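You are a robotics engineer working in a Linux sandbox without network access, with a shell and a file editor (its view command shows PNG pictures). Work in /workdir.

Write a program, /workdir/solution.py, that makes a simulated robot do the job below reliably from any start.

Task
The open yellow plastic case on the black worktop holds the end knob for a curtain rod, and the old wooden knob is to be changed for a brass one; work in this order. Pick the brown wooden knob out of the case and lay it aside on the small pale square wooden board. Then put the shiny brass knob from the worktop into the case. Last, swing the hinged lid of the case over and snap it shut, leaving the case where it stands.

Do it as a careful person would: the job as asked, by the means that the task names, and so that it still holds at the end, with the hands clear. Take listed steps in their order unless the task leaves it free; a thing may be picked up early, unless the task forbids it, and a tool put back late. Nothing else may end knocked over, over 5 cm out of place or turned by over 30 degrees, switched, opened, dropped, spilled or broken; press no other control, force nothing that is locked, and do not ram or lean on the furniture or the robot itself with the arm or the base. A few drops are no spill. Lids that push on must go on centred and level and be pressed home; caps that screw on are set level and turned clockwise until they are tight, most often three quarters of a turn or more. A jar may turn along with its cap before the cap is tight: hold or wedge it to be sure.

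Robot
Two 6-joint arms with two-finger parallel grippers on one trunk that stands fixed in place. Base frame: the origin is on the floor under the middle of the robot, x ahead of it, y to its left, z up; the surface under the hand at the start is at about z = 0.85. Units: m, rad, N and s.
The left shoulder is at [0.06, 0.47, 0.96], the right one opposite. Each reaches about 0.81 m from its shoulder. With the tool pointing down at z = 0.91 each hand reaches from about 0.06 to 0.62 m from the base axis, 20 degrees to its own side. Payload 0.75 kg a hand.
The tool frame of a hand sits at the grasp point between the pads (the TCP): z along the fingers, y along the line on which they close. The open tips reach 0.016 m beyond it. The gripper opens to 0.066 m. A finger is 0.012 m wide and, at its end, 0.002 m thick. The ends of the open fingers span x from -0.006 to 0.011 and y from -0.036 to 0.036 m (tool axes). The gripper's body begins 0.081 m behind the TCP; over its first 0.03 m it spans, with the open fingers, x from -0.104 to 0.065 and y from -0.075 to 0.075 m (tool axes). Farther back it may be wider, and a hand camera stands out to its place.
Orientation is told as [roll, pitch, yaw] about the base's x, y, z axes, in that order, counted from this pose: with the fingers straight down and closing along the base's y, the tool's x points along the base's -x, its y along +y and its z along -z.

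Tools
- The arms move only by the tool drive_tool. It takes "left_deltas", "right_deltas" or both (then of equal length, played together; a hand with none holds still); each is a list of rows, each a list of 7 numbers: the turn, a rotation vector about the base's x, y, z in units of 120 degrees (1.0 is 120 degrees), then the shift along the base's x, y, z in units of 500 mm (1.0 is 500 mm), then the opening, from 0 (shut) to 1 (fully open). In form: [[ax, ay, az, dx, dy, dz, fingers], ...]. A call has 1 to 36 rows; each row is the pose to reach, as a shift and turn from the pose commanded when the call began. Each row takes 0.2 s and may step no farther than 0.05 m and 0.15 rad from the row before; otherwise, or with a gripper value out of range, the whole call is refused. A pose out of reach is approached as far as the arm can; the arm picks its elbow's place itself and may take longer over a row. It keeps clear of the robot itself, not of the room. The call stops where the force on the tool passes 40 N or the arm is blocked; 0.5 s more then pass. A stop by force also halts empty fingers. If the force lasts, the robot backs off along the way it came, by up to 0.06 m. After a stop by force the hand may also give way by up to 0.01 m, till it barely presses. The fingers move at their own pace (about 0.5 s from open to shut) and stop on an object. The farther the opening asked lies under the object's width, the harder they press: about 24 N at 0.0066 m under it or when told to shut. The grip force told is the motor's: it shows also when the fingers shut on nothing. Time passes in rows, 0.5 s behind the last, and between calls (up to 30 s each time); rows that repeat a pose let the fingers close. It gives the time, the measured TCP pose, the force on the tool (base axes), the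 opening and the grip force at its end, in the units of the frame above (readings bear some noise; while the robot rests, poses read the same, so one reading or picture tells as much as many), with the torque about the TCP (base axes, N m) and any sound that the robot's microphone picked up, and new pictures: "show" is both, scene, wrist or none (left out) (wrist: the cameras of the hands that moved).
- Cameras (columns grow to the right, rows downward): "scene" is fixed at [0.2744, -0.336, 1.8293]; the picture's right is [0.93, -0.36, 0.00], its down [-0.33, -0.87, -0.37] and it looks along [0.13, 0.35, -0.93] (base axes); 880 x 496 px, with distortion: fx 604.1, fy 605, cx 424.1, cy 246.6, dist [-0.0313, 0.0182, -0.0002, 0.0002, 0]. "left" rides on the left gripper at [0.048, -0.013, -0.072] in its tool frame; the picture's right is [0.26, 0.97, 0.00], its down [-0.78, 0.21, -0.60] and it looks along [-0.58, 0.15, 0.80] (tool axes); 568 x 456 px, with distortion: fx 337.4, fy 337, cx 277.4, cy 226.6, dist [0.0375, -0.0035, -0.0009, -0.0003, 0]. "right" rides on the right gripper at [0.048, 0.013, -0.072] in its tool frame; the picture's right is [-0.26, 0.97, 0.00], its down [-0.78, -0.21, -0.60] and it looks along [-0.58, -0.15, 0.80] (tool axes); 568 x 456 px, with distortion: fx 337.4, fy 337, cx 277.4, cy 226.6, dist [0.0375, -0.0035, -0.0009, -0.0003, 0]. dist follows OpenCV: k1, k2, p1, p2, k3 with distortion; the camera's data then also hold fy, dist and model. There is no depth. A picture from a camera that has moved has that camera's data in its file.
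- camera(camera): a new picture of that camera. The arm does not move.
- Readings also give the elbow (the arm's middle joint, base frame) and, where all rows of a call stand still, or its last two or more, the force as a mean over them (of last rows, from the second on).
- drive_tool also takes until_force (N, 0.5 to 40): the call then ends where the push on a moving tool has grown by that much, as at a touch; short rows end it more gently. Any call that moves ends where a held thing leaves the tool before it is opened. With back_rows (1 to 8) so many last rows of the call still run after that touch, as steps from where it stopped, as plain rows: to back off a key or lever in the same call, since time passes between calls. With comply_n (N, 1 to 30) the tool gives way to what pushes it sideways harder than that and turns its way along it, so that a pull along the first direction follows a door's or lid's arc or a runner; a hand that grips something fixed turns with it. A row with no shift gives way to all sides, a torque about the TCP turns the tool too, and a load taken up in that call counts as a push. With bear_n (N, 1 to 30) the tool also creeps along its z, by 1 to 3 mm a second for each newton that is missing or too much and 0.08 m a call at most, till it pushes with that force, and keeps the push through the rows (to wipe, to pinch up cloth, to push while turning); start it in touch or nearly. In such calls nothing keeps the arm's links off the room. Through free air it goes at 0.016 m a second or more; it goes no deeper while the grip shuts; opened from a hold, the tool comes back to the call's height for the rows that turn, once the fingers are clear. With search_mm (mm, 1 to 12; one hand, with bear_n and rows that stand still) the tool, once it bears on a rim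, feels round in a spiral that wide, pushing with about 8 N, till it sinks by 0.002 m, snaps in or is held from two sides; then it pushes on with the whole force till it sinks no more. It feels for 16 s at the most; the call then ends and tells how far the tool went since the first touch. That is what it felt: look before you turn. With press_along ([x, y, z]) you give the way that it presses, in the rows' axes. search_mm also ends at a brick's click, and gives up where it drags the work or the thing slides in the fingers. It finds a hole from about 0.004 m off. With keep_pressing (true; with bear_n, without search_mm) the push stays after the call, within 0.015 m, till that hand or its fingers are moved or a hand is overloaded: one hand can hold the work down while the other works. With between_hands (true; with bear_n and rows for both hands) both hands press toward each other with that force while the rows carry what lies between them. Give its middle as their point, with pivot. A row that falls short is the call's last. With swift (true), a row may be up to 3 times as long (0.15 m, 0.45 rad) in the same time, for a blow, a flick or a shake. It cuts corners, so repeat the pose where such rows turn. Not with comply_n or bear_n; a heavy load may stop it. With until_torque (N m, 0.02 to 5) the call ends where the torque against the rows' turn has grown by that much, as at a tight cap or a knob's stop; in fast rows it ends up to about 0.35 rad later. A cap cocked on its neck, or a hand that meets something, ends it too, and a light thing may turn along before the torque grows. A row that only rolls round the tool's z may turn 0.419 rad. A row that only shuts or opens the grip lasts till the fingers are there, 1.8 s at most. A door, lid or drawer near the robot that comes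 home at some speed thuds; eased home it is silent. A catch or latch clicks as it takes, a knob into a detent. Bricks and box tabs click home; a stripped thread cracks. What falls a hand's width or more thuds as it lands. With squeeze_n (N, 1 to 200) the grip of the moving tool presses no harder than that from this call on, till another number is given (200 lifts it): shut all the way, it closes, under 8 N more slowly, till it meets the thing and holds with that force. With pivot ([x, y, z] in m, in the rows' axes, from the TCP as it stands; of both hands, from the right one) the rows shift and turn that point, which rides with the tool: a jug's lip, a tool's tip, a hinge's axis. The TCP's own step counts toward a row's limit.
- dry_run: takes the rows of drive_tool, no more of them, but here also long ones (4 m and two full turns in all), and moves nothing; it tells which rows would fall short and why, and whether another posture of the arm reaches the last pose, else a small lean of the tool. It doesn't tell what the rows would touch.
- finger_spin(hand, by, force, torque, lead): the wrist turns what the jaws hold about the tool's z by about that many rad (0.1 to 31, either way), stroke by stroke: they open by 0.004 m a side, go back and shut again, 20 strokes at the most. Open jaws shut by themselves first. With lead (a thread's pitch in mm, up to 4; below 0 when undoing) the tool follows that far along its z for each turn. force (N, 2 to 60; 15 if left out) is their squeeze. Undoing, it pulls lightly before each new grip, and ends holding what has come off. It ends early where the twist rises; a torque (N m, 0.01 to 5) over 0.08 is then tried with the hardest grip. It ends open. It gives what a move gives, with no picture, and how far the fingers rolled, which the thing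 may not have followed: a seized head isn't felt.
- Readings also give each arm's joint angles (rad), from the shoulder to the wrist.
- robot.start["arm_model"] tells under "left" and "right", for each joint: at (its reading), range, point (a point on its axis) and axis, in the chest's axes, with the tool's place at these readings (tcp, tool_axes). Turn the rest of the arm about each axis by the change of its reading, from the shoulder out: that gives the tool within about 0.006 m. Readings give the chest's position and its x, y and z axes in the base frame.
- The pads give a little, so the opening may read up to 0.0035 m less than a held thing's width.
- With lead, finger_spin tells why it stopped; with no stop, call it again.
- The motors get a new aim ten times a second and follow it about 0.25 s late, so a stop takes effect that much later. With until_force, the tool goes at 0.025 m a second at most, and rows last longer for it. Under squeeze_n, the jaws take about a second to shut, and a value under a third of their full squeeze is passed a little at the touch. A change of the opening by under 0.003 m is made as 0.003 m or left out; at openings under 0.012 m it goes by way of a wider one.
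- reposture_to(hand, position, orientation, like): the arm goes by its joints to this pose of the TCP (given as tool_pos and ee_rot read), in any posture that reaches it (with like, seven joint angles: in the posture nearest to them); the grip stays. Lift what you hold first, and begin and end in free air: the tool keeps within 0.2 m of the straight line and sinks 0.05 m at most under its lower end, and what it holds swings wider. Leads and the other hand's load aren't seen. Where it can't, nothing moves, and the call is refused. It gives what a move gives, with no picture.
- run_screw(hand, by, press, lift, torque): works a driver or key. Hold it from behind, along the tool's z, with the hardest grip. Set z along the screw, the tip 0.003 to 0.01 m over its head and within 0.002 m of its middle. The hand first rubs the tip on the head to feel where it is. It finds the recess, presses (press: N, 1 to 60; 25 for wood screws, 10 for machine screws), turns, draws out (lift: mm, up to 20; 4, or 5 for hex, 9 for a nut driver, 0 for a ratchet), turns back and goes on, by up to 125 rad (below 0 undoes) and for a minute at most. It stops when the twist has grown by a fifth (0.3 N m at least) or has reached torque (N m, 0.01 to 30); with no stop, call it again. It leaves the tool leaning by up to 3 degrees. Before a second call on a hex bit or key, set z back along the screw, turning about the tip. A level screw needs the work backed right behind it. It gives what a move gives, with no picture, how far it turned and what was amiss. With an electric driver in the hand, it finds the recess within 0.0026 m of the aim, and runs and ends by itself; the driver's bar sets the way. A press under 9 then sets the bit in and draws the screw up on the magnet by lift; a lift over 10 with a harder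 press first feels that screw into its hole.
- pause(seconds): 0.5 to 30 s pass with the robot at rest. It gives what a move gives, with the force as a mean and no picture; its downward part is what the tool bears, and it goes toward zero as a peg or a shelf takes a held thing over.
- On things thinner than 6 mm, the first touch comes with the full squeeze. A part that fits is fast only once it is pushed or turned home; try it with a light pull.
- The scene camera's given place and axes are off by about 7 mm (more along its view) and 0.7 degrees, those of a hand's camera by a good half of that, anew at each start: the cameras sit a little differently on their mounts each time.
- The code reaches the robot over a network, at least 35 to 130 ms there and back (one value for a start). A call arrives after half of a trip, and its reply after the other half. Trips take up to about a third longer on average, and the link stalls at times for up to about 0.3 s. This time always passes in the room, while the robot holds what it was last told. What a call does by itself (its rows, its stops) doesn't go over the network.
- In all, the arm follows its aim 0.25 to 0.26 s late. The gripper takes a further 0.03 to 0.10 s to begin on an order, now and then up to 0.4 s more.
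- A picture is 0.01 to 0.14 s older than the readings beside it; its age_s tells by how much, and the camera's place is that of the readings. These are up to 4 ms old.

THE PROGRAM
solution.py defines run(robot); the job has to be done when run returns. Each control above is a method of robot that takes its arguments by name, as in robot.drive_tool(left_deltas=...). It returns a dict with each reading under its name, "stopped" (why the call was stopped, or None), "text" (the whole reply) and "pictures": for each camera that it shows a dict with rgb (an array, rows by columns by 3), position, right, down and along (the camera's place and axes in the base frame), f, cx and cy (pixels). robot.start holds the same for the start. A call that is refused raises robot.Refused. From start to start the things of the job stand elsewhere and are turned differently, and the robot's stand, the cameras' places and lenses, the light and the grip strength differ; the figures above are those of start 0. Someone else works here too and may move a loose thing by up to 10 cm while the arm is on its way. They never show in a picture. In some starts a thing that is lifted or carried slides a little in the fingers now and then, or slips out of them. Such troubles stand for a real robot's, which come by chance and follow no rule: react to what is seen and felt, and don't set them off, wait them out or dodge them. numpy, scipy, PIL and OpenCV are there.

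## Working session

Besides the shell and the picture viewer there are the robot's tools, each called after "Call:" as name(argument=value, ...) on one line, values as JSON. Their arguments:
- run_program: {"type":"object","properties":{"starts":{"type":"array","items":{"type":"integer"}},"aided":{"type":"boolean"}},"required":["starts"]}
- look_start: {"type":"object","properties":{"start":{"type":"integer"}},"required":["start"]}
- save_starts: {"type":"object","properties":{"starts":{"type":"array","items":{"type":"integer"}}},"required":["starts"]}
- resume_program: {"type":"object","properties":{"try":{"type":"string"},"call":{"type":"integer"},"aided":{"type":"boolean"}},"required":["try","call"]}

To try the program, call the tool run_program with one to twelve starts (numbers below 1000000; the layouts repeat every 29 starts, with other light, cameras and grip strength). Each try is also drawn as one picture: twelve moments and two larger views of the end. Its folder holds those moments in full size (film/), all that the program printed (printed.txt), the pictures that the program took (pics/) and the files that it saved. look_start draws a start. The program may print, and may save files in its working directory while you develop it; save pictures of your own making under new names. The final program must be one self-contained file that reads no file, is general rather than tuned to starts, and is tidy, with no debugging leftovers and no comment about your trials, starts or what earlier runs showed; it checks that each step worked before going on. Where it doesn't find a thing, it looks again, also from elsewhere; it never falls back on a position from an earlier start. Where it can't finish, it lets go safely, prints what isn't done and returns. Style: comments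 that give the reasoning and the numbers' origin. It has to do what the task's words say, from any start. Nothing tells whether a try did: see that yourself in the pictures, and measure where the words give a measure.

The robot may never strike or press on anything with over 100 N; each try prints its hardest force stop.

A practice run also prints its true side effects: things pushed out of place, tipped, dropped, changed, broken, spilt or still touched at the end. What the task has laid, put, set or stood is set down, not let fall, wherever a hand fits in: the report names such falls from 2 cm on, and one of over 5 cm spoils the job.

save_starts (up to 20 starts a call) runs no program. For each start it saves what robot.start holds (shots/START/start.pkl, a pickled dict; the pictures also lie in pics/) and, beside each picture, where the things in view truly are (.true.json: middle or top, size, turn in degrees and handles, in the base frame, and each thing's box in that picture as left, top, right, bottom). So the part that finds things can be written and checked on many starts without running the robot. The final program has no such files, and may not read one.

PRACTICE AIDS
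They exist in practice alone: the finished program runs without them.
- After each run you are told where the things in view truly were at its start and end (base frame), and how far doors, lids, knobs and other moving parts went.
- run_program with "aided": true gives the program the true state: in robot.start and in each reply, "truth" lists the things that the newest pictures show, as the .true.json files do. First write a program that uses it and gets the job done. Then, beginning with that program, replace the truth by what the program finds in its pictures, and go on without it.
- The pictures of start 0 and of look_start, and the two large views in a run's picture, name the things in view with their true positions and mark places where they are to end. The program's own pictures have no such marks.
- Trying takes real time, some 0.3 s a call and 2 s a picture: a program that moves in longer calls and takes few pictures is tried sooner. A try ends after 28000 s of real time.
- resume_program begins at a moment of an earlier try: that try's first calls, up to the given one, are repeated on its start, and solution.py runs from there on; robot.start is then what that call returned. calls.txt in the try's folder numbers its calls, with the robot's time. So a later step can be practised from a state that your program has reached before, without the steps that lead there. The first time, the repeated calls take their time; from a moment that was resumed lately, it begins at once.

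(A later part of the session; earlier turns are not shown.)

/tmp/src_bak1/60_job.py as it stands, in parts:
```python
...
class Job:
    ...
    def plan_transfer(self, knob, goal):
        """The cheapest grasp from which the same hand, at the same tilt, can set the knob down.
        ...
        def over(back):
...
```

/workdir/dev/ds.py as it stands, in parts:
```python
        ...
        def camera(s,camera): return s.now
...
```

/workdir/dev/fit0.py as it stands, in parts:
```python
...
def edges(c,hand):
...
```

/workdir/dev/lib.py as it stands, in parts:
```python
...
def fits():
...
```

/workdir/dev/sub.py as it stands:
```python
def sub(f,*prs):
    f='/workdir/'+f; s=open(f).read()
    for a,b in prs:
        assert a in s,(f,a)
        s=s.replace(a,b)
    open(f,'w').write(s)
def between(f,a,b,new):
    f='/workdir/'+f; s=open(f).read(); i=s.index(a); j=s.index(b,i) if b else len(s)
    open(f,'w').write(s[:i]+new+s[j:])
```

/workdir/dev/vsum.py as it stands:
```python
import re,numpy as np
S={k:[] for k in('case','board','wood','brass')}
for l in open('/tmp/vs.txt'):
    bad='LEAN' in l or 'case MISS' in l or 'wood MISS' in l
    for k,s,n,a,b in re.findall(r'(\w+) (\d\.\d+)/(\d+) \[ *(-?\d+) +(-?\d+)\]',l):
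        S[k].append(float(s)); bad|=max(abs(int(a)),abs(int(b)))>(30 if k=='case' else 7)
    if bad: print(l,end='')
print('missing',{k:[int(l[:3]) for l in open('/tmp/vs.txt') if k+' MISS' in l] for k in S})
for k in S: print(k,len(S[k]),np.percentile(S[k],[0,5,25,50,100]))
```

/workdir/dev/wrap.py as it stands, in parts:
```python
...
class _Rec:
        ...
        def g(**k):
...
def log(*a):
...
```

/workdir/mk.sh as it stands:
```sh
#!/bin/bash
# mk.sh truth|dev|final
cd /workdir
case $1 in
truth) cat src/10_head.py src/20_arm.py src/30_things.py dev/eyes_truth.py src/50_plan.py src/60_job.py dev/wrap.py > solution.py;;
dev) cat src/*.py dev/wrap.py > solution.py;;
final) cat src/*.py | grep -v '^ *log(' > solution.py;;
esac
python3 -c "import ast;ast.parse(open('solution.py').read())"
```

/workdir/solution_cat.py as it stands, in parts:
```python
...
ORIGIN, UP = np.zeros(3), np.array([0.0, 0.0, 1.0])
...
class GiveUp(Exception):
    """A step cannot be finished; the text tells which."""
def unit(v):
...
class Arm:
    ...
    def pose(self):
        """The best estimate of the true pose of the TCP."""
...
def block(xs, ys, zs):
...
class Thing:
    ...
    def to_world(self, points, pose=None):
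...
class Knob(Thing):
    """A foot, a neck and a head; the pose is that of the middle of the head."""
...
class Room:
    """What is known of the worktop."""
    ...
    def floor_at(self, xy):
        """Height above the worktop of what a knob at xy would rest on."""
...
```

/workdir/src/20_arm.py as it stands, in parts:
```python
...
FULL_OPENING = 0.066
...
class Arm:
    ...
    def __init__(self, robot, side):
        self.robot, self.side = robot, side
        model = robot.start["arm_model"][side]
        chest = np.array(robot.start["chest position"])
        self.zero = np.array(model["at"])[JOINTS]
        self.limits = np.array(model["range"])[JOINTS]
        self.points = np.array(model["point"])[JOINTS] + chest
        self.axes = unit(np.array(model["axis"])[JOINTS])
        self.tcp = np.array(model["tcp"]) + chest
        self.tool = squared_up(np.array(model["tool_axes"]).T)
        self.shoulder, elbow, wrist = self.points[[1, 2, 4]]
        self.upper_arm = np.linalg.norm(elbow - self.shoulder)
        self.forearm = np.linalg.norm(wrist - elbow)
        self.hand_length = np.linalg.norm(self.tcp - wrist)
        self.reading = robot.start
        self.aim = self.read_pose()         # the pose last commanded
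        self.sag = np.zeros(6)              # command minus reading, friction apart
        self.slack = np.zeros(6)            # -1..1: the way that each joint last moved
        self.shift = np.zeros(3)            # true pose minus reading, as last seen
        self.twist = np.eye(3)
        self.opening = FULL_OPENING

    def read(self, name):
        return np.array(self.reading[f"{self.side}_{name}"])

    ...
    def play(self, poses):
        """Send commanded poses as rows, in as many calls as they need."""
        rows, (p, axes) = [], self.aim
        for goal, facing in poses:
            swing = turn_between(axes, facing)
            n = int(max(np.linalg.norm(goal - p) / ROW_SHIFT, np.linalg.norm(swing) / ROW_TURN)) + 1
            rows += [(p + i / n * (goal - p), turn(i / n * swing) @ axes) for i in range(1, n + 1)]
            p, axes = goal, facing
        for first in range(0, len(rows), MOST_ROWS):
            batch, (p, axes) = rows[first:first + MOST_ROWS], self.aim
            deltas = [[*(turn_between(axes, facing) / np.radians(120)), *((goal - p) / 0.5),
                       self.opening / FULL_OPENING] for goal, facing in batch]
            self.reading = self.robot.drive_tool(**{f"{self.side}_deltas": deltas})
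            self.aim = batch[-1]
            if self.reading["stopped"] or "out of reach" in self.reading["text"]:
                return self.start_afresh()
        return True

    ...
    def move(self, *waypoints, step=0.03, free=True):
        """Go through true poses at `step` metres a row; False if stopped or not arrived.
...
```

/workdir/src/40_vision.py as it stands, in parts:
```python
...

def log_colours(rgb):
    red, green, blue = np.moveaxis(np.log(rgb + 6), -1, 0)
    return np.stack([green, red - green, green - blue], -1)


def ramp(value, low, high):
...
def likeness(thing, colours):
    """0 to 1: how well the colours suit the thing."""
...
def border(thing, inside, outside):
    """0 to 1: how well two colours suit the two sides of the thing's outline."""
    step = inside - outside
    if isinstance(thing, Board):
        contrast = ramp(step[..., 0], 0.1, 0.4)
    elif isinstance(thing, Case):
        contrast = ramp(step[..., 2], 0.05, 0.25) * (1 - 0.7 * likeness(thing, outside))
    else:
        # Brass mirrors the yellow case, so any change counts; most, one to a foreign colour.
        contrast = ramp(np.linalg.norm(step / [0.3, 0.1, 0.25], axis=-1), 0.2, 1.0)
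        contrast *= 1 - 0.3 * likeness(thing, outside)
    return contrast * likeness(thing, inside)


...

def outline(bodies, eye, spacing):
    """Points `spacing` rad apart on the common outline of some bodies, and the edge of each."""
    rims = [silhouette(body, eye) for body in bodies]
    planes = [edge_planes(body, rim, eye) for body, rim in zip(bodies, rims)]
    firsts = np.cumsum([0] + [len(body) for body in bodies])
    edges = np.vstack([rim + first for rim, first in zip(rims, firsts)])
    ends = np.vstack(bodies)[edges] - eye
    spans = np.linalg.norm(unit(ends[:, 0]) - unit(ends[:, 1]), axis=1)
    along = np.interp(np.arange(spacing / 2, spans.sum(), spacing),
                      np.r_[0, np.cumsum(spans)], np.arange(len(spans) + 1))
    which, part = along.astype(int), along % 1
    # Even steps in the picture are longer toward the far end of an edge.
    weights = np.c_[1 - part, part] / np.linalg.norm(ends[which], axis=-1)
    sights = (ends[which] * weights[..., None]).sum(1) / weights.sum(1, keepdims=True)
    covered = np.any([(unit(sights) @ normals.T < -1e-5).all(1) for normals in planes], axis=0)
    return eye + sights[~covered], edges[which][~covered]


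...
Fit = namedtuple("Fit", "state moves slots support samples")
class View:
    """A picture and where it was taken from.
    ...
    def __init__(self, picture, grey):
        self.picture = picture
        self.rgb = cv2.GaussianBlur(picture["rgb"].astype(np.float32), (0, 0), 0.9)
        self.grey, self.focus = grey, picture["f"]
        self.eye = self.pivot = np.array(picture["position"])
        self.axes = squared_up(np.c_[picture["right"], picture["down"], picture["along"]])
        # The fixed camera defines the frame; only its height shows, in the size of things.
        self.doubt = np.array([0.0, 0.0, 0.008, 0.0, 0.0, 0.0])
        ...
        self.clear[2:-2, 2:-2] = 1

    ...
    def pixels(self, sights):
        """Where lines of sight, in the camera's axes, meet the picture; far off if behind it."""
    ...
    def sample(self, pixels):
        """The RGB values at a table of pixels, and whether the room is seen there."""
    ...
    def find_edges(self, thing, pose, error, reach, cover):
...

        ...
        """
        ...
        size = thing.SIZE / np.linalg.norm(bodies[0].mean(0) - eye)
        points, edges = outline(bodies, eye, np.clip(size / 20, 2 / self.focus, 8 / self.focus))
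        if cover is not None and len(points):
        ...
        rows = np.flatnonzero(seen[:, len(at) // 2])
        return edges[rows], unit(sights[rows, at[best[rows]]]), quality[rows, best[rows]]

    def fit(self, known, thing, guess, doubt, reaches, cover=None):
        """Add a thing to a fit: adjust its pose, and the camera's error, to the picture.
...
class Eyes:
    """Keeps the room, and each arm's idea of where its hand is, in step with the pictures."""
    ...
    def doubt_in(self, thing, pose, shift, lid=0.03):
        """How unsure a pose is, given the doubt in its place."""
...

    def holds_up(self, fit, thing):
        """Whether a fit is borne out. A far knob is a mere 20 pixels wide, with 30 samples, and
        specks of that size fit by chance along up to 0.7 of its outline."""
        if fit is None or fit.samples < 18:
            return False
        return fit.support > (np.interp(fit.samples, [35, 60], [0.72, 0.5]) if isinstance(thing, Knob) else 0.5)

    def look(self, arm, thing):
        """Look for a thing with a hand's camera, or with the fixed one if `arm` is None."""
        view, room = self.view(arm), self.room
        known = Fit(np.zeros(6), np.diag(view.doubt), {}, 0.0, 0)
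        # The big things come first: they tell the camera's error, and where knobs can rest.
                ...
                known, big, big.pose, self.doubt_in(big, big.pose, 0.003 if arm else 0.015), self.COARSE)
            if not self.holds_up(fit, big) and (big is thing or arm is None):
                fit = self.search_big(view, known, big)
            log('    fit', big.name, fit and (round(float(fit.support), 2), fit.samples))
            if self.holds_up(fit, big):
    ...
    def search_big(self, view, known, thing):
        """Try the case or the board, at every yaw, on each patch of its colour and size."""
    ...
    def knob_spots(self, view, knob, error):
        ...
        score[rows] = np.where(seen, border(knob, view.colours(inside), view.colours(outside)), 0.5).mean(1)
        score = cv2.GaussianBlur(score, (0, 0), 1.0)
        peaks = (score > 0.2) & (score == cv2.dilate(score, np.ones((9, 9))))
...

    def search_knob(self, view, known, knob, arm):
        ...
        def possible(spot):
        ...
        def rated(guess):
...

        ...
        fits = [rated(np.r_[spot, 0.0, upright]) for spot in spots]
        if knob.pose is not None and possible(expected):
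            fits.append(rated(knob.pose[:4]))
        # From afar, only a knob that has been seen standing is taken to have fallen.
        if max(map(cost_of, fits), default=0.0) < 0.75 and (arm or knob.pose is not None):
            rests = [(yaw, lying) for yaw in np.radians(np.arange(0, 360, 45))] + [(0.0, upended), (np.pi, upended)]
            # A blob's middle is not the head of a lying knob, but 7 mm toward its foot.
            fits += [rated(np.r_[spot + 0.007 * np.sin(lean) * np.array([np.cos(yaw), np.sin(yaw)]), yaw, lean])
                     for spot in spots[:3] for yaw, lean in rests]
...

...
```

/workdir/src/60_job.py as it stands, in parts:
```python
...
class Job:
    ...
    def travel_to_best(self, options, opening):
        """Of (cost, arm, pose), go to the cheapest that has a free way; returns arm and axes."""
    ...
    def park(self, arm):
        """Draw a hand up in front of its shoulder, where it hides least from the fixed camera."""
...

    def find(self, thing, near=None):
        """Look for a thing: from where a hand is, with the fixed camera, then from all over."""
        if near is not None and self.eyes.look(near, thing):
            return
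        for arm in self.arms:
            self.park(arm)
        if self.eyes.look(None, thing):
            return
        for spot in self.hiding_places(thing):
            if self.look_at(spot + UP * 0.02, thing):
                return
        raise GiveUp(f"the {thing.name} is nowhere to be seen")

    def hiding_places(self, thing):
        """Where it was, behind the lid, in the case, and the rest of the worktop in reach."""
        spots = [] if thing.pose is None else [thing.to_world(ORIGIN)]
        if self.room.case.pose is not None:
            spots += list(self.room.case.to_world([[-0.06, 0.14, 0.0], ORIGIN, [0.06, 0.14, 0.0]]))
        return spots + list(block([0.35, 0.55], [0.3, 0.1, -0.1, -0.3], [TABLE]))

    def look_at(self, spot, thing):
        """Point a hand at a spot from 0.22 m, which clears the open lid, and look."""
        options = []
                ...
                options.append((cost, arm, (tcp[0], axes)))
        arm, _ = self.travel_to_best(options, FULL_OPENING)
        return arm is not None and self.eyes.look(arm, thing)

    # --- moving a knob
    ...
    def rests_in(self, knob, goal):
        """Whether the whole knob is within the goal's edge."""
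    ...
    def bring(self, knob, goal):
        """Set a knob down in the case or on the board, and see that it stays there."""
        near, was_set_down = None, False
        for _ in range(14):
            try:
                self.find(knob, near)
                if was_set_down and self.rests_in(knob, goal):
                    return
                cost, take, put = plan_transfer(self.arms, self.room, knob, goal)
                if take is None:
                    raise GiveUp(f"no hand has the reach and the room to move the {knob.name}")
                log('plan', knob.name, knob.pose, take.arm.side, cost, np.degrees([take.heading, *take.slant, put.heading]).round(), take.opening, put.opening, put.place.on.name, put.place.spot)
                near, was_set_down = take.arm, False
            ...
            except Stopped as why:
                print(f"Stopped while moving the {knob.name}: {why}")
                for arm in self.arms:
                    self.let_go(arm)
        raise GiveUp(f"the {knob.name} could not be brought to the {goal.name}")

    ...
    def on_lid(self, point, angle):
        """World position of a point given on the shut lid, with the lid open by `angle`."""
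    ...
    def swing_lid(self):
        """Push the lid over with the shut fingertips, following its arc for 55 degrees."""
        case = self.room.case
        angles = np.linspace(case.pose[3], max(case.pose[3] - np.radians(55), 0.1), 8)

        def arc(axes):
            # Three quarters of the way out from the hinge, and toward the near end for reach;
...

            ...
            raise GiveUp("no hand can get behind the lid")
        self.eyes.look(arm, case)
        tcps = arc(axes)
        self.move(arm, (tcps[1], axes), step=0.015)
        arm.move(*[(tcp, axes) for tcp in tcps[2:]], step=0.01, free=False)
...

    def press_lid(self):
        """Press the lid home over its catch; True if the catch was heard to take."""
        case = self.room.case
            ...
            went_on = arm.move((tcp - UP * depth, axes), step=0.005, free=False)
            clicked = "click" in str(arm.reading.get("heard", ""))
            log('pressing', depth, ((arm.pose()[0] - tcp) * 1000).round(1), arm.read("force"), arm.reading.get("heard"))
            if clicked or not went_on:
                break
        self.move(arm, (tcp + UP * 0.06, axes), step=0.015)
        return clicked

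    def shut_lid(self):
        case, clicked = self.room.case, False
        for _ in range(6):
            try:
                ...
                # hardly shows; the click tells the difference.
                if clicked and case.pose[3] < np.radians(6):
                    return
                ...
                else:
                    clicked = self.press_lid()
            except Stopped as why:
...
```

```bash
cd /workdir/dev; python3 - <<'EOF'
from sub import *
f='src/40_vision.py'
sub(f,('''def outline(bodies, eye, spacing):
    """Points `spacing` rad apart on the common outline of some bodies, and the edge of each."""
''','''def outline(bodies, eye, spacing, margin=1e-5):
    """Points `spacing` rad apart on the common outline of some bodies, and the edge of each.

    Slits between the bodies that are narrower than `margin` rad do not count.
    """
'''),
('''    covered = np.any([(unit(sights) @ normals.T < -1e-5).all(1) for normals in planes], axis=0)
''','''    probes = unit(sights) + np.multiply.outer([1e-5, margin], np.vstack(planes)[which])
    covered = np.any([(probes @ normals.T < 0).all(-1).any(0) for normals in planes], axis=0)
'''),
("outline(bodies, eye, np.clip(size / 20, 2 / self.focus, 8 / self.focus))","outline(bodies, eye, np.clip(size / 20, 2 / self.focus, 8 / self.focus),\n                                min(size / 15, 6 / self.focus))"))
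EOF
cat > tk.py <<'EOF'
# margin between true and false knob fits in hand views
from lib import *
import lib
D=[d for f in('/tmp/d1.pkl','/tmp/d2.pkl') for d in pickle.load(open(f,'rb')) if d['sup']>.5]
D=[d for d in D if d['sup']<.8 or d['i']%5==0]
def evaluate(name,blur=.9):
    rng=np.random.default_rng(0); out=[]
    for d in D:
        v=View(d['pic'],d['grey']); v.clear,v.eye,v.axes,v.pivot=d['clear'],d['eye'],d['axes'],d['pivot']
        if blur!=.9: v.rgb=cv2.GaussianBlur(d['pic']['rgb'].astype(np.float32),(0,0),blur)
        r=Room(); r.case.pose=d['case']; kn=r.wood if d['knob'][0]=='w' else r.brass; known=Fit(*d['known'],{},0,0)
        def ft(g): return v.fit(known,kn,g,Eyes.doubt_in(None,kn,g,.02),Eyes.FINE,r.case)
        t=ft(d['pose']); fs=[0]
        for k in range(14):
            a=rng.uniform(0,6.3); g=d['pose'].copy(); g[:2]+=rng.uniform(.03,.09)*np.array([np.cos(a),np.sin(a)]); g[4]=r.floor_at(g)
            if k%2: g[2:4]=rng.uniform(0,6.3),Knob.RESTS[1+(k%4==1)]
            f=ft(g)
            if f.samples>45 and np.linalg.norm(f.state[f.slots[kn]][:2]-d['pose'][:2])>.02: fs.append(f.support)
        tilt=np.degrees(np.arccos(-d['axes'][2,2])); grp='wood' if kn is r.wood else 'incase' if d['pose'][4]==.004 else 'low' if tilt>70 else 'brass'
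        out.append((grp,t.support,max(fs)))
    print(name,' | '.join('%s n%d true %.2f %.2f false %.2f %.2f'%(g,len(a),a[:,0].min(),np.median(a[:,0]),np.median(a[:,1]),a[:,1].max()) for g in('wood','brass','incase','low') for a in [np.array([o[1:] for o in out if o[0]==g])]),flush=True)
orig=border
def variant(fn):
    lib.border=lambda t,i,o: fn(t,i,o) if isinstance(t,Knob) else orig(t,i,o)
EOF
cat > tk1.py <<'EOF'
from tk import *
def mk(sc,pw,lo,hi,disc,floor=0):
    def fn(t,i,o):
        light=np.exp(pw*np.minimum(np.maximum(i[...,0],o[...,0]),.7))
        return ramp(light*np.linalg.norm((i-o)/sc,axis=-1),lo,hi)*(1-disc*likeness(t,o))*np.maximum(likeness(t,i),floor)
    return fn
V={'a':[('orig',None,.9),('orig b1.4',None,1.4),('light',mk([.3,.1,.25],1,.2,1,.3),.9),('lum',mk([.2,.15,.35],1,.2,.8,.1),.9)],
'b':[('lum b1.3',mk([.2,.15,.35],1,.2,.8,.1),1.3),('lum2',mk([.15,.2,.4],1,.25,.7,.0),1.2),('lum3',mk([.15,.2,.4],.5,.3,.8,.0),1.2),('lum3 fl',mk([.15,.2,.4],.5,.3,.8,.0,.4),1.2)]}
for n,fn,b in V[sys.argv[1]]:
    lib.border=orig
    if fn: variant(fn)
    evaluate(n,b)
EOF
time (python3 tk1.py a > /tmp/a.txt & python3 tk1.py b > /tmp/b.txt; wait); cat /tmp/a.txt /tmp/b.txt
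```

```text
orig wood n17 true 0.64 0.88 false 0.14 0.47 | brass n8 true 0.74 0.84 false 0.10 0.26 | incase n5 true 0.59 0.60 false 0.19 0.27 | low n19 true 0.53 0.59 false 0.36 0.49
orig b1.4 wood n17 true 0.67 0.89 false 0.13 0.50 | brass n8 true 0.75 0.86 false 0.11 0.26 | incase n5 true 0.59 0.61 false 0.20 0.32 | low n19 true 0.55 0.60 false 0.37 0.48
light wood n17 true 0.66 0.88 false 0.16 0.49 | brass n8 true 0.72 0.83 false 0.09 0.24 | incase n5 true 0.60 0.62 false 0.25 0.33 | low n19 true 0.52 0.56 false 0.32 0.52
lum wood n17 true 0.69 0.89 false 0.20 0.56 | brass n8 true 0.71 0.83 false 0.21 0.31 | incase n5 true 0.75 0.80 false 0.42 0.43 | low n19 true 0.67 0.72 false 0.41 0.67
lum b1.3 wood n17 true 0.71 0.91 false 0.16 0.61 | brass n8 true 0.74 0.84 false 0.20 0.35 | incase n5 true 0.78 0.81 false 0.38 0.42 | low n19 true 0.67 0.74 false 0.43 0.68
lum2 wood n17 true 0.70 0.90 false 0.24 0.69 | brass n8 true 0.77 0.85 false 0.24 0.35 | incase n5 true 0.84 0.90 false 0.53 0.54 | low n19 true 0.73 0.81 false 0.51 0.75
lum3 wood n17 true 0.70 0.90 false 0.23 0.62 | brass n8 true 0.78 0.85 false 0.23 0.37 | incase n5 true 0.83 0.88 false 0.40 0.46 | low n19 true 0.74 0.81 false 0.51 0.68
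lum3 fl wood n17 true 0.70 0.90 false 0.23 0.66 | brass n8 true 0.78 0.85 false 0.29 0.45 | incase n5 true 0.83 0.88 false 0.40 0.46 | low n19 true 0.76 0.81 false 0.50 0.74
real	1m13.148s
user	2m22.983s
sys	0m0.597s
```

```bash
cd /workdir/dev; python3 - <<'EOF'
from sub import *
f='src/40_vision.py'
sub(f,('''        return edges[rows], unit(sights[rows, at[best[rows]]]), quality[rows, best[rows]]
''','''        if not len(rows):
            return edges[rows], points[rows], np.zeros(0)
        sights, across = unit(sights[rows, at[best[rows]]]), outward[rows] @ axes
        # An edge that merely crosses the outline changes as much along it as across it.
        ways = np.stack([across, np.cross(sights, across)], 1) * 1.5 / self.focus
        change = np.linalg.norm(np.subtract(*(self.sample(self.pixels(sights[:, None] + side * ways))[0]
                                              for side in (1, -1))), axis=-1)
        return edges[rows], sights, quality[rows, best[rows]] * ramp(change[:, 1] / (change[:, 0] + 0.1), *ALIGN)
'''),("def log_colours","ALIGN=(1.0,0.4)\ndef log_colours"))
EOF
cat > tk1.py <<'EOF'
from tk import *
def mk(sc,pw,lo,hi,disc,floor=0):
    def fn(t,i,o):
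        light=np.exp(pw*np.minimum(np.maximum(i[...,0],o[...,0]),.7))
        return ramp(light*np.linalg.norm((i-o)/sc,axis=-1),lo,hi)*(1-disc*likeness(t,o))*np.maximum(likeness(t,i),floor)
    return fn
V={'a':[('lum3',mk([.15,.2,.4],.5,.3,.8,.0),1.2,(1,.4)),('lum3 .8 .3',mk([.15,.2,.4],.5,.3,.8,.0),1.2,(.8,.3)),('lum3 b.9',mk([.15,.2,.4],.5,.3,.8,.0),.9,(1,.4))],
'b':[('nolight',mk([.15,.2,.4],0,.3,.8,.0),1.2,(1,.4)),('nolight .15',mk([.15,.2,.4],0,.3,.8,.15),1.2,(1,.4)),('nolight hi',mk([.15,.15,.4],0,.4,1.1,.0),1.2,(1,.4))]}
for n,fn,b,al in V[sys.argv[1]]:
    lib.border=orig; lib.ALIGN=al
    if fn: variant(fn)
    evaluate(n,b)
EOF
time (python3 tk1.py a > /tmp/a.txt & python3 tk1.py b > /tmp/b.txt; wait); cat /tmp/a.txt /tmp/b.txt
```

```text
lum3 wood n17 true 0.61 0.89 false 0.15 0.52 | brass n8 true 0.71 0.80 false 0.14 0.36 | incase n5 true 0.82 0.84 false 0.24 0.31 | low n19 true 0.61 0.68 false 0.36 0.56
lum3 .8 .3 wood n17 true 0.62 0.85 false 0.13 0.47 | brass n8 true 0.69 0.78 false 0.13 0.27 | incase n5 true 0.78 0.81 false 0.22 0.28 | low n19 true 0.55 0.65 false 0.30 0.46
lum3 b.9 wood n17 true 0.62 0.88 false 0.14 0.51 | brass n8 true 0.70 0.79 false 0.12 0.25 | incase n5 true 0.80 0.84 false 0.26 0.30 | low n19 true 0.58 0.67 false 0.35 0.50
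nolight wood n17 true 0.65 0.87 false 0.13 0.52 | brass n8 true 0.71 0.80 false 0.14 0.29 | incase n5 true 0.81 0.82 false 0.21 0.27 | low n19 true 0.61 0.67 false 0.37 0.55
nolight .15 wood n17 true 0.61 0.86 false 0.13 0.47 | brass n8 true 0.66 0.81 false 0.11 0.25 | incase n5 true 0.68 0.71 false 0.15 0.23 | low n19 true 0.55 0.58 false 0.34 0.48
nolight hi wood n17 true 0.66 0.87 false 0.12 0.53 | brass n8 true 0.70 0.80 false 0.13 0.30 | incase n5 true 0.78 0.82 false 0.20 0.30 | low n19 true 0.59 0.68 false 0.31 0.50
real	0m57.706s
user	1m51.666s
sys	0m0.417s
```

```bash
cd /workdir/dev; python3 - <<'EOF'
from sub import *
f='src/40_vision.py'
sub(f,("ALIGN=(1.0,0.4)\n",""),("*ALIGN","1.0, 0.4"),("(0, 0), 0.9)","(0, 0), 1.0)"),
('''        # Brass mirrors the yellow case, so any change counts; most, one to a foreign colour.
        contrast = ramp(np.linalg.norm(step / [0.3, 0.1, 0.25], axis=-1), 0.2, 1.0)
        contrast *= 1 - 0.3 * likeness(thing, outside)
''','''        # Brass mirrors the yellow case, so any change counts that is above the grain in shadow.
        contrast = ramp(np.linalg.norm(step / [0.15, 0.15, 0.4], axis=-1), 0.4, 1.1)
'''),
('''        if knob.pose is not None and possible(expected):
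            fits.append(rated(knob.pose[:4]))
''','''        if knob.pose is not None and possible(expected):
            fits.append(rated(knob.pose[:4]))
            # Brass before the yellow case makes no blob, so it is also sought close by.
            if arm and max(map(cost_of, fits)) < 0.75:
                steps = [-0.01, 0.0, 0.01]
                fits += [rated(np.r_[expected + step[:2], 0.0, upright]) for step in block(steps, steps, [0.0])]
'''),("[0.72, 0.5]","[0.72, 0.53]"))
EOF
python3 vs.py > /tmp/vs.txt & python3 rp.py 011_start28 67 69 71 73 132 36 40 42 46 2>&1 | grep -E '^ *(36|4.|6.|7.|132|135|142|155) ' | cut -c1-170; wait; python3 vsum.py
```

```text
 36 l brass  NO  ye 0.00/0 pa 1.00/26 br 0.27/50 sh [2 3 5] tw [-4.4  5.   3.4] 0.8s
 40 r brass  NO  ye 0.95/26 pa 0.99/46 br 0.91/10 sh [0 3 2] tw [3.2 0.4 0.4] 1.3s
 42 r brass  NO  ye 0.90/24 pa 1.00/37 br 0.00/0 sh [1 3 2] tw [2.9 0.6 0.5] 0.9s
 44 r brass  NO  ye 1.00/3 pa 1.00/25 br 0.06/15 sh [1 3 1] tw [2.8 0.8 0.3] 0.9s
 46 r brass  NO  ye 0.00/0 pa 1.00/25 br 0.05/25 sh [2 3 1] tw [2.8 0.7 0.2] 0.9s
 61 r wooden ok  ye 0.89/56 pa 1.00/65 wo 0.83/80 sh [-3  2  2] tw [2.1 1.8 0.7] k-err [-2  1] miss [  1.8   2.5 103.9] lean 76 yaw 160 0.9s
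 64 scene ypw- lid 104.9/105.0 wood 1mm lean 76 0.4s
 67 l brass  NO  ye 0.59/97 pa 0.96/18 br 0.00/0 sh [-2 15  2] tw [-2.1  3.1  7.9] 1.0s
 69 l brass  ok  ye 0.53/82 pa 0.84/9 br 0.64/78 sh [-2 17  1] tw [-1.4  4.   8.3] k-err [ 0 -7] miss [ -9.6 -24.6  69.7] 0.9s
 71 l brass  ok  ye 0.50/86 pa 0.73/6 br 0.64/76 sh [ 0 17  1] tw [-1.2  3.3  7.7] k-err [  4 -10] miss [-10.3 -17.8  36.9] 1.1s
 73 l brass  ok  ye 0.52/90 pa 0.03/1 br 0.64/75 sh [ 1 17  0] tw [-1.5  3.2  7.4] k-err [  5 -11] miss [ -9.  -18.6  19. ] 1.1s
 79 l yellow ok  ye 0.64/31 pa 0.87/46 sh [ 2 11  3] tw [-1.2  2.2  7.9] z-err 1 0.0s
132 l brass  ok  ye 0.77/92 pa 0.00/0 br 0.88/76 sh [-6 -3 -2] tw [-5.6  2.7  3.6] k-err [0 0] miss [-18.3  15.2 106.6] 0.2s
135 scene ypwb lid 104.9/105.0 wood 1mm lean 76 bras 3mm lean 0 0.4s
142 scene ypw- lid 6.2/2.6 wood 1mm lean 76 1.0s
155 scene ypw- lid 3.7/-0.0 wood 1mm lean 76 0.9s
  0 | case 0.75/109 [-5  7] y359.3 l104 dz-0 | board 0.96/79 [-1 -1] y-0 | wood MISSING | brass 0.96/27 [1 0] 0.5s
 17 | case 0.94/89 [5 5] y0.3 l105 dz-5 | board 0.98/68 [ 1 -1] y0 | wood MISSING | brass 0.84/28 [-1  0] 0.6s
104 | case 0.89/108 [-14  14] y0.3 l104 dz-5 | board 0.97/68 [ 3 -3] y0 | wood MISSING | brass MISSING 0.6s
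173 | case 0.86/109 [-3  4] y0.3 l104 dz-5 | board 0.97/66 [ 2 -5] y-0 | wood MISSING | brass MISSING 0.6s
219 | case 0.86/103 [-8 -9] y0.1 l105 dz-2 | board 0.62/80 [ 0 -2] y-0 | wood MISSING | brass 0.87/25 [0 0] 0.6s
missing {'case': [], 'board': [133, 218], 'wood': [0, 17, 104, 173, 219], 'brass': [15, 28, 46, 57, 75, 86, 104, 115, 133, 144, 162, 173, 202, 213]}
case 80 [0.75   0.8195 0.89   0.95   0.99  ]
board 78 [0.52   0.7525 0.93   0.96   1.    ]
wood 75 [0.74  0.777 0.82  0.85  0.98 ]
brass 66 [0.78   0.8225 0.88   0.91   0.98  ]
```

```bash
cd /workdir/dev; python3 - <<'EOF'
from sub import *
f='src/40_vision.py'
between(f,"    def holds_up(","    def look(",'''    def holds_up(self, fit, thing):
        """Whether a fit is borne out.

        Sheen can wipe out half of the case's outline. A far knob has only 30 samples, and
        specks of that size fit by chance along up to 0.7 of it; a near one, up to 0.5.
        """
        if fit is None or fit.samples < 18:
            return False
        return fit.support > (np.interp(fit.samples, [35, 60], [0.72, 0.53]) if isinstance(thing, Knob) else 0.42)

''')
sub(f,('''            if not self.holds_up(fit, big) and (big is thing or arm is None):
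                fit = self.search_big(view, known, big)
''','''            support = fit.support if self.holds_up(fit, big) else 0.0
            if support < 0.75 and (big is thing or arm is None):
                # It may have moved; but to be believed elsewhere, it has to fit clearly better.
                other = self.search_big(view, known, big)
                if self.holds_up(other, big) and other.support > max(support + 0.15, 0.65):
                    fit = other
'''))
f='src/60_job.py'
between(f,"    def find(self","    def hiding_places",'''    def find(self, thing, near=None):
        """Look for a thing: from where a hand is, with the fixed camera, then from all over.

        Returns the arm whose camera saw it, or None for the fixed camera.
        """
        if near is not None and self.eyes.look(near, thing):
            return near
        for arm in self.arms:
            self.park(arm)
        return None if self.eyes.look(None, thing) else self.search(thing)

    def search(self, thing):
        """Point a hand at one place after another until it sees the thing; returns its arm."""
        for spot in self.hiding_places(thing):
            arm = self.point_at(spot + UP * 0.02, thing)
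            if arm is not None and self.eyes.look(arm, thing):
                return arm
        raise GiveUp(f"the {thing.name} is nowhere to be seen")

''')
sub(f,('''    def look_at(self, spot, thing):
        """Point a hand at a spot from 0.22 m, which clears the open lid, and look."""''','''    def point_at(self, spot, thing):
        """Point a hand at a spot from 0.22 m, which clears the open lid; returns its arm."""'''),
('''        arm, _ = self.travel_to_best(options, FULL_OPENING)
        return arm is not None and self.eyes.look(arm, thing)
''','''        return self.travel_to_best(options, FULL_OPENING)[0]
'''),
('''            spots += list(self.room.case.to_world([[-0.06, 0.14, 0.0], ORIGIN, [0.06, 0.14, 0.0]]))
''','''            own = [ORIGIN, [-0.06, 0.14, 0.0], [0.06, 0.14, 0.0]]
            spots += list(self.room.case.to_world(own if thing is self.room.wood else own[::-1]))
''' if 0 else '''            inside, behind = [ORIGIN], [[-0.06, 0.14, 0.0], [0.06, 0.14, 0.0]]
            spots += list(self.room.case.to_world(inside + behind if thing is self.room.wood else behind + inside))
'''),
('''Where it was, behind the lid, in the case, and''','''Where it was, in the case, behind the lid, and'''),
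('''                self.find(knob, near)
                if was_set_down and self.rests_in(knob, goal):
                    return
                cost, take, put = plan_transfer(self.arms, self.room, knob, goal)
                if take is None:
                    raise GiveUp(f"no hand has the reach and the room to move the {knob.name}")
''','''                near = self.find(knob, near)
                if was_set_down and self.rests_in(knob, goal):
                    return
                cost, take, put = plan_transfer(self.arms, self.room, knob, goal)
                if take is None:
                    # A close look from above may yet show it to lie otherwise.
                    misses += 1
                    if misses == 3:
                        raise GiveUp(f"no hand has the reach and the room to move the {knob.name}")
                    near = self.search(knob)
                    continue
'''),("        near, was_set_down = None, False\n","        near, was_set_down, misses = None, False, 0\n"),
('''                print(f"Stopped while moving the {knob.name}: {why}")
''','''                print(f"Stopped while moving the {knob.name}: {why}")
                if near is not None and near.opening == 0:
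                    knob.pose[:2] = near.pose()[0][:2]          # it is under the hand
'''),
('''            clicked = "click" in str(arm.reading.get("heard", ""))
''',''),("            if clicked or not went_on:","            if arm.heard_click or not went_on:"),
('''        self.move(arm, (tcp + UP * 0.06, axes), step=0.015)
        return clicked
''','''        self.move(arm, (tcp + UP * 0.06, axes), step=0.015)
'''),('''"""Press the lid home over its catch; True if the catch was heard to take."""''','''"""Press the lid home over its catch, until that is heard to take."""'''),
("        case, clicked = self.room.case, False\n        for _ in range(6):","        case = self.room.case\n        for arm in self.arms:\n            arm.heard_click = False\n        for _ in range(6):"),
("if clicked and case.pose[3] < np.radians(6):","if any(arm.heard_click for arm in self.arms) and case.pose[3] < np.radians(10):"),
("clicked = self.press_lid()","self.press_lid()"),
("        self.eyes.look(arm, case)\n        self.move(arm, (self.on_lid(point","        self.eyes.look(arm, case)\n        arm.heard_click = False\n        self.move(arm, (self.on_lid(point"),
)
sub('src/20_arm.py',("        self.opening = FULL_OPENING\n\n","        self.opening = FULL_OPENING\n        self.heard_click = False\n\n"),
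("            self.aim = batch[-1]\n","            self.aim = batch[-1]\n            self.heard_click |= \"click\" in str(self.reading.get(\"heard\"))\n"))
EOF
cd ..; ./mk.sh dev; python3 -c "
import pickle
L=pickle.load(open('runs/011_start28/log.pkl','rb'))
for i,(n,k,o) in enumerate(L):
    if o.get('heard'): print(i,n,o['heard'])"
```

```text
152 drive_tool click
```

Call:
run_program(starts=[2])

```text
start 2: the program ran to its end; ended at 141 s after 89 calls; force stops 0; side effects: none; picture: runs/012_start2/film.png
truly, at the start (base frame, m): cabinet knob middle [0.5, 0.0, 0.868], turned -90.0 degrees; ash test square middle [0.321, -0.255, 0.856], turned 15.0 degrees; cabinet knob middle [0.331, 0.069, 0.864], turned 34.0 degrees; lunch box middle [0.5, 0.0, 0.871], turned 0.0 degrees; lunch box lid middle [0.5, 0.112, 0.96], turned to 105.0 degrees (shut 0.0, open 105.0); rail with started screws first screw middle [0.505, -0.38, 0.905], slid to 0.0 (shut 0.0, open 0.022); timber moisture meter switch middle [0.546, 0.245, 0.885], turned to -0.0 degrees (shut 0.0, open 50.0); rail with started screws second screw middle [0.505, -0.44, 0.905], slid to 0.0 (shut 0.0, open 0.022); rail with started screws middle [0.505, -0.44, 0.87], turned -90.0 degrees; timber moisture meter middle [0.576, 0.245, 0.863], turned 0.0 degrees; driver pack release button middle [0.529, 0.348, 0.887], slid to -0.0 (shut 0.0, open 0.004); worktop second top drawer middle [0.44, -0.157, 0.713], slid to 0.0 (shut 0.0, open 0.367)
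truly, at the end (base frame, m): cabinet knob middle [0.322, -0.255, 0.876], turned -80.0 degrees; ash test square middle [0.321, -0.255, 0.856], turned 15.0 degrees; lunch box middle [0.5, 0.0, 0.872], turned 0.0 degrees; lunch box lid middle [0.5, -0.002, 0.917], turned to -0.0 degrees (shut 0.0, open 105.0); rail with started screws second screw middle [0.505, -0.44, 0.905], slid to 0.0 (shut 0.0, open 0.022); rail with started screws third screw middle [0.505, -0.5, 0.905], slid to 0.0 (shut 0.0, open 0.022); rail with started screws first screw middle [0.505, -0.38, 0.905], slid to 0.0 (shut 0.0, open 0.022); rail with started screws middle [0.505, -0.44, 0.87], turned -90.0 degrees; dusty laminate panel middle [0.35, -0.72, 0.859], turned -90.0 degrees; cordless tool battery pack middle [0.539, 0.404, 0.887], turned -90.0 degrees; driver pack release button middle [0.529, 0.348, 0.887], slid to -0.0 (shut 0.0, open 0.004); laser distance meter measure button middle [0.555, 0.54, 0.881], slid to -0.0 (shut 0.0, open 0.005); laser distance meter middle [0.57, 0.54, 0.863], turned 0.0 degrees; plywood backing board middle [0.6, -0.46, 0.859], turned -90.0 degrees
truly, parts that move: lunch box lid turns from 0 (shut) to 105 (open) degrees: 105 at the start, -0 to 105 on the way, -0 at the end; rail with started screws first screw slides from 0 (shut) to 22 (open) mm: 0 at the start, 0 to 0 on the way, 0 at the end; timber moisture meter switch turns from 0 (shut) to 50 (open) degrees: -0 at the start, -0 to -0 on the way, -0 at the end; rail with started screws second screw slides from 0 (shut) to 22 (open) mm: 0 at the start, 0 to 0 on the way, 0 at the end; driver pack release button slides from 0 (shut) to 4 (open) mm: -0 at the start, -0 to -0 on the way, -0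 at the end; worktop second top drawer slides from 0 (shut) to 367 (open) mm: 0 at the start, 0 to 0 on the way, 0 at the end; laser distance meter measure button slides from 0 (shut) to 5 (open) mm: -0 at the start, -0 to -0 on the way, -0 at the end; rail with started screws third screw slides from 0 (shut) to 22 (open) mm: 0 at the start, 0 to 0 on the way, 0 at the end
Done: wooden knob on the board, brass knob in the case, lid snapped shut.
```

```bash
cd /workdir; cat > dev/lg.py <<'EOF'
import sys,re
for d in sys.argv[1:]:
    out=[];fit=''
    for l in open(f'/workdir/runs/{d}/log.txt'):
        l=re.sub(r' +',' ',l.strip()).replace('[ ','[').replace(' ]',']').replace(' knob','')
        m=re.match(r'\d+ \d+s fit (\w\w).*?(None|\(([\d.]+), (\d+)\))$',l)
        if m:
            if m[4] and int(m[4])>0: fit+=f' {m[1]} {m[3]}/{m[4]}'
            continue
        if ' look ' in l: out.append(l.replace('look ','').replace('True','').replace('None','scene')+fit); fit=''; continue
        if ' down ' in l and ' down ' in out[-1]: out[-1]+=' |'+' '.join('%.0f'%(float(x)*1e3) for x in l.split()[3:]); continue
        if ' pressing ' in l and ' pressing ' in out[-1]: out[-1]=l; continue
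        if re.search(r's (pick|over|low) ',l): out[-1]+=' > '+' '.join(l.split()[2:]).replace('pick wooden ','').replace('pick brass ','').replace('True ',''); continue
        out.append(l)
    print('==',d); print('\n'.join(out))
EOF
python3 dev/lg.py 012_start2
```

```text
== 012_start2
3 6s scene yellow case  ye 0.97/104 pa 0.99/78
4 6s scene pale board  ye 0.97/103 pa 0.99/78
5 6s scene wooden  ye 0.97/102 pa 0.99/78 wo 0.96/19
5 6s plan wooden [0.494 0.003 0. 0. 0.004] right 2.6419 [67. 26. 0. 91.] 0.066 0.066 pale board [-0. 0. 0.]
7 16s right wooden  ye 0.88/128 wo 0.87/73 > [-6.9 -6.2 99.5] [0.495 0.003 0. 0. 0.004] [-4. 2.2 6.4] [3.2 0.9 -0.6]
9 18s right wooden  ye 0.82/81 wo 0.87/62 > [-5.6 50.7 56.7] [0.451 0.026 0. 0. 0.004] [-3.6 1.8 5.] [3.1 1.1 -0.6]
11 20s right wooden  ye 0.87/128 wo 0.84/74
11 20s plan wooden [0.45 0.027 0. 0. 0.004] right 3.5131 [82. 26. 0. 91.] 0.044 0.066 pale board [-0. 0. 0.]
13 26s right wooden  ye 0.83/108 wo 0.84/72 > [2.7 -2.3 113.4] [0.45 0.026 0. 0. 0.004] [-4.5 2.5 7.] [3.2 1. -0.6]
15 29s right wooden  ye 0.75/46 wo 0.93/74 > [-0.8 -0. 53.4] [0.449 0.028 0. 0. 0.004] [-4.6 4.4 5.2] [3.4 1.2 -0.9]
17 30s right wooden  ye 0.72/43 wo 0.93/75 > [-0.7 0.3 20.1] [0.449 0.028 0. 0. 0.004] [-4.5 5. 5.7] [3.2 1.2 -1.]
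19 32s right wooden  ye 0.57/40 wo 0.85/75 > [0.1 -0.3 0.5] [0.449 0.028 0. 0. 0.004] [-4.5 5.4 5.5] [3.2 1.1 -0.8]
20 34s width 0.0281
24 41s right pale board  ye 0.96/27 pa 1.0/29 > over pale board 0.0199 [0.314 -0.251 0.257] [-2.4 5.6 7.3] [3.2 0.1 -2.]
26 43s right pale board  ye 0.95/20 pa 1.0/26 > low [-2.3 4.8 6.4] [2.6 0.2 -2.7]
28 46s down 0.0043 0.0028 |4 6
33 52s right wooden  ye 0.91/52 pa 1.0/47 wo 0.85/73
35 56s scene brass  ye 0.97/104 pa 0.99/78 br 0.98/19
35 56s plan brass [0.328 0.073 0. 0. 0.] right 1.9436 [74. 26. 0. 67.] 0.066 0.066 yellow case [-0. -0. 0.]
37 68s right brass  ye 0.89/45 br 0.88/71 > [-15.7 -6.3 102.] [0.328 0.077 0. 0. 0.] [-4.1 7.3 7.1] [2.5 2.6 -1.4]
39 70s right brass  ye 0.89/37 br 0.91/73 > [0.2 0.5 55.] [0.328 0.077 0. 0. 0.] [-2.4 7.5 7.5] [1.4 3. -2.]
41 72s right brass  ye 0.88/27 br 0.85/74 > [2.9 2. 24.] [0.329 0.078 0. 0. 0.] [-0.7 8.2 6.2] [0.6 3.3 -2.9]
43 73s right brass  ye 0.91/8 br 0.79/82 > [-7.4 -1.4 -3.7] [0.329 0.079 0. 0. 0.] [-0.8 8. 5.9] [-0.3 3. -2.9]
46 76s right brass  ye 0.89/38 br 0.93/73 > [2.3 0.6 54.8] [0.328 0.077 0. 0. 0.] [-1.4 9.8 7.8] [-0.5 3.4 -3.2]
48 78s right brass  ye 0.88/32 br 0.89/76 > [4.8 3.7 29.8] [0.328 0.079 0. 0. 0.] [-0.3 9.5 7.2] [-1. 3.7 -4.]
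50 80s right brass  ye 0.86/7 br 0.77/82 > [-6.1 -1.5 -2.9] [0.329 0.08 0. 0. 0.] [-0.6 9.3 6.5] [-0.6 2.9 -4.1]
52 81s right brass  ye 0.96/8 br 0.82/79 > [0.3 -1.6 -1.] [0.329 0.08 0. 0. 0.] [-0.7 9.4 6.5] [-1.5 3. -4.2]
53 83s width 0.0278
57 89s right yellow case  ye 0.85/56 > over yellow case 0.0105 [0.495 0.003 -0.004 1.858] [-5.6 5.1 7.6] [2. 0.3 -2.1]
59 90s right yellow case  ye 0.55/26 > low [-5.6 5.1 6.6] [1.8 0.1 -2.]
61 93s down 0.0044 0.0013 |-0 0 |-1 3 |-2 7
68 101s right brass  ye 0.86/131 br 0.86/71
70 106s scene yellow case  ye 0.96/105 pa 0.99/78
70 106s lid [0.495 0.003 -0.006] 105.222
71 110s best left 0.3393 [0.454 0.186 1.042] [0.027 -0.529 -0.848]
72 110s left yellow case  ye 0.93/58 pa 0.63/31
77 122s scene yellow case  ye 0.97/77 pa 0.98/78
77 122s lid [0.494 0.004 -0.009] 2.0477
78 127s best right 0.3303 [0.492 -0.043 0.994] [0.311 0.309 -0.899]
79 127s right yellow case  ye 0.99/29
81 130s !! None click
81 130s pressing 0.005 [-0.1 1.1 1.9] [13.2 14. 12.2] click
84 136s scene yellow case  ye 0.95/77 pa 0.98/78
84 136s lid [0.495 0.004 -0.01] 2.1039
85 136s scene wooden  ye 0.95/76 pa 0.98/78 wo 0.97/25
89 142s cpu 25.2434
```

View /workdir/runs/012_start2/film.png

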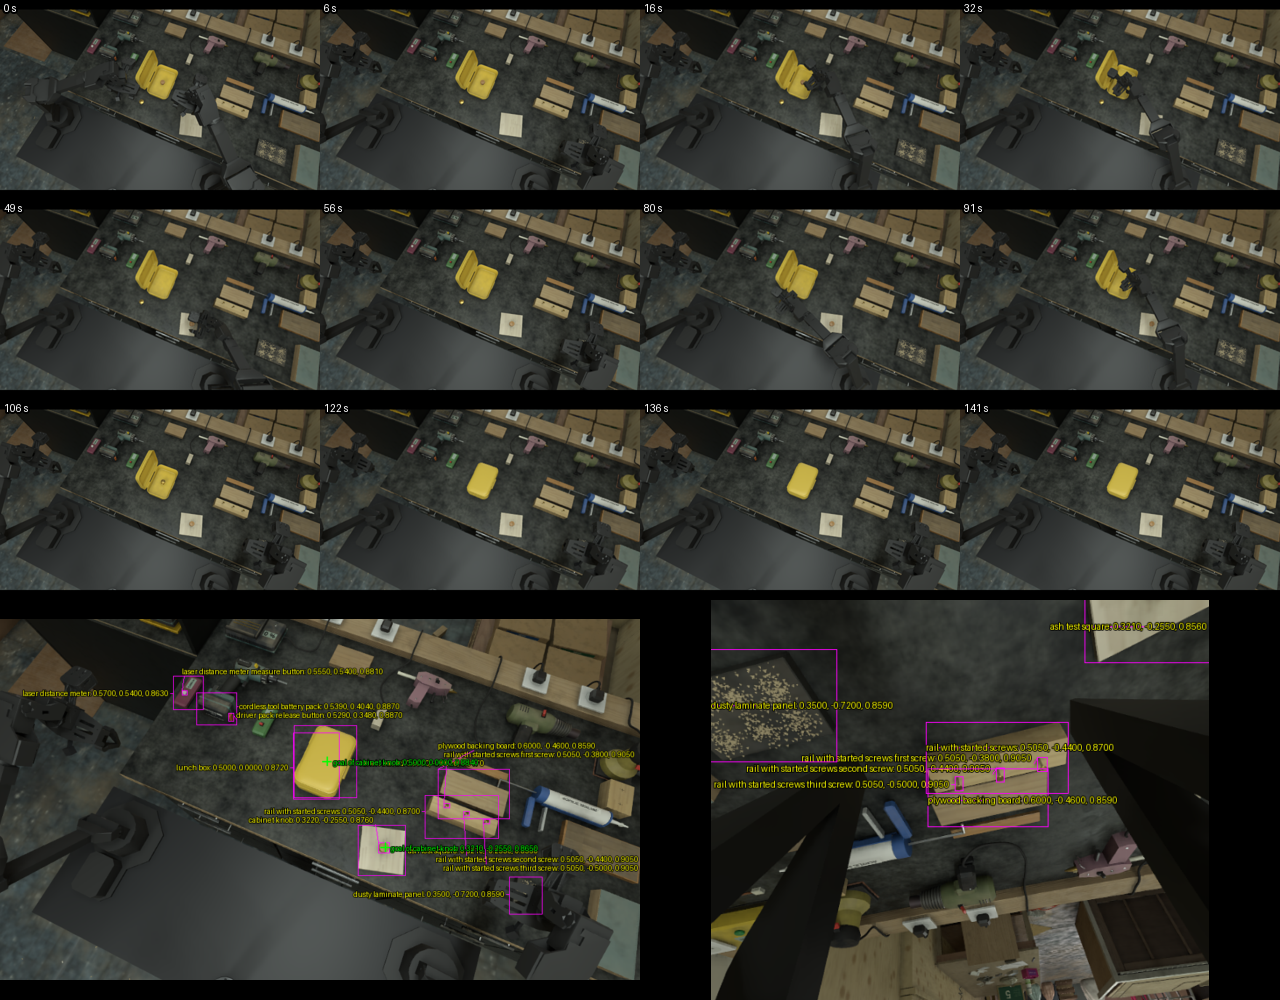

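```bash
cd /workdir; sed -i 's/fit.samples < 18/fit.samples < 15/' src/40_vision.py; ./mk.sh dev
```

```text
(no output)
```

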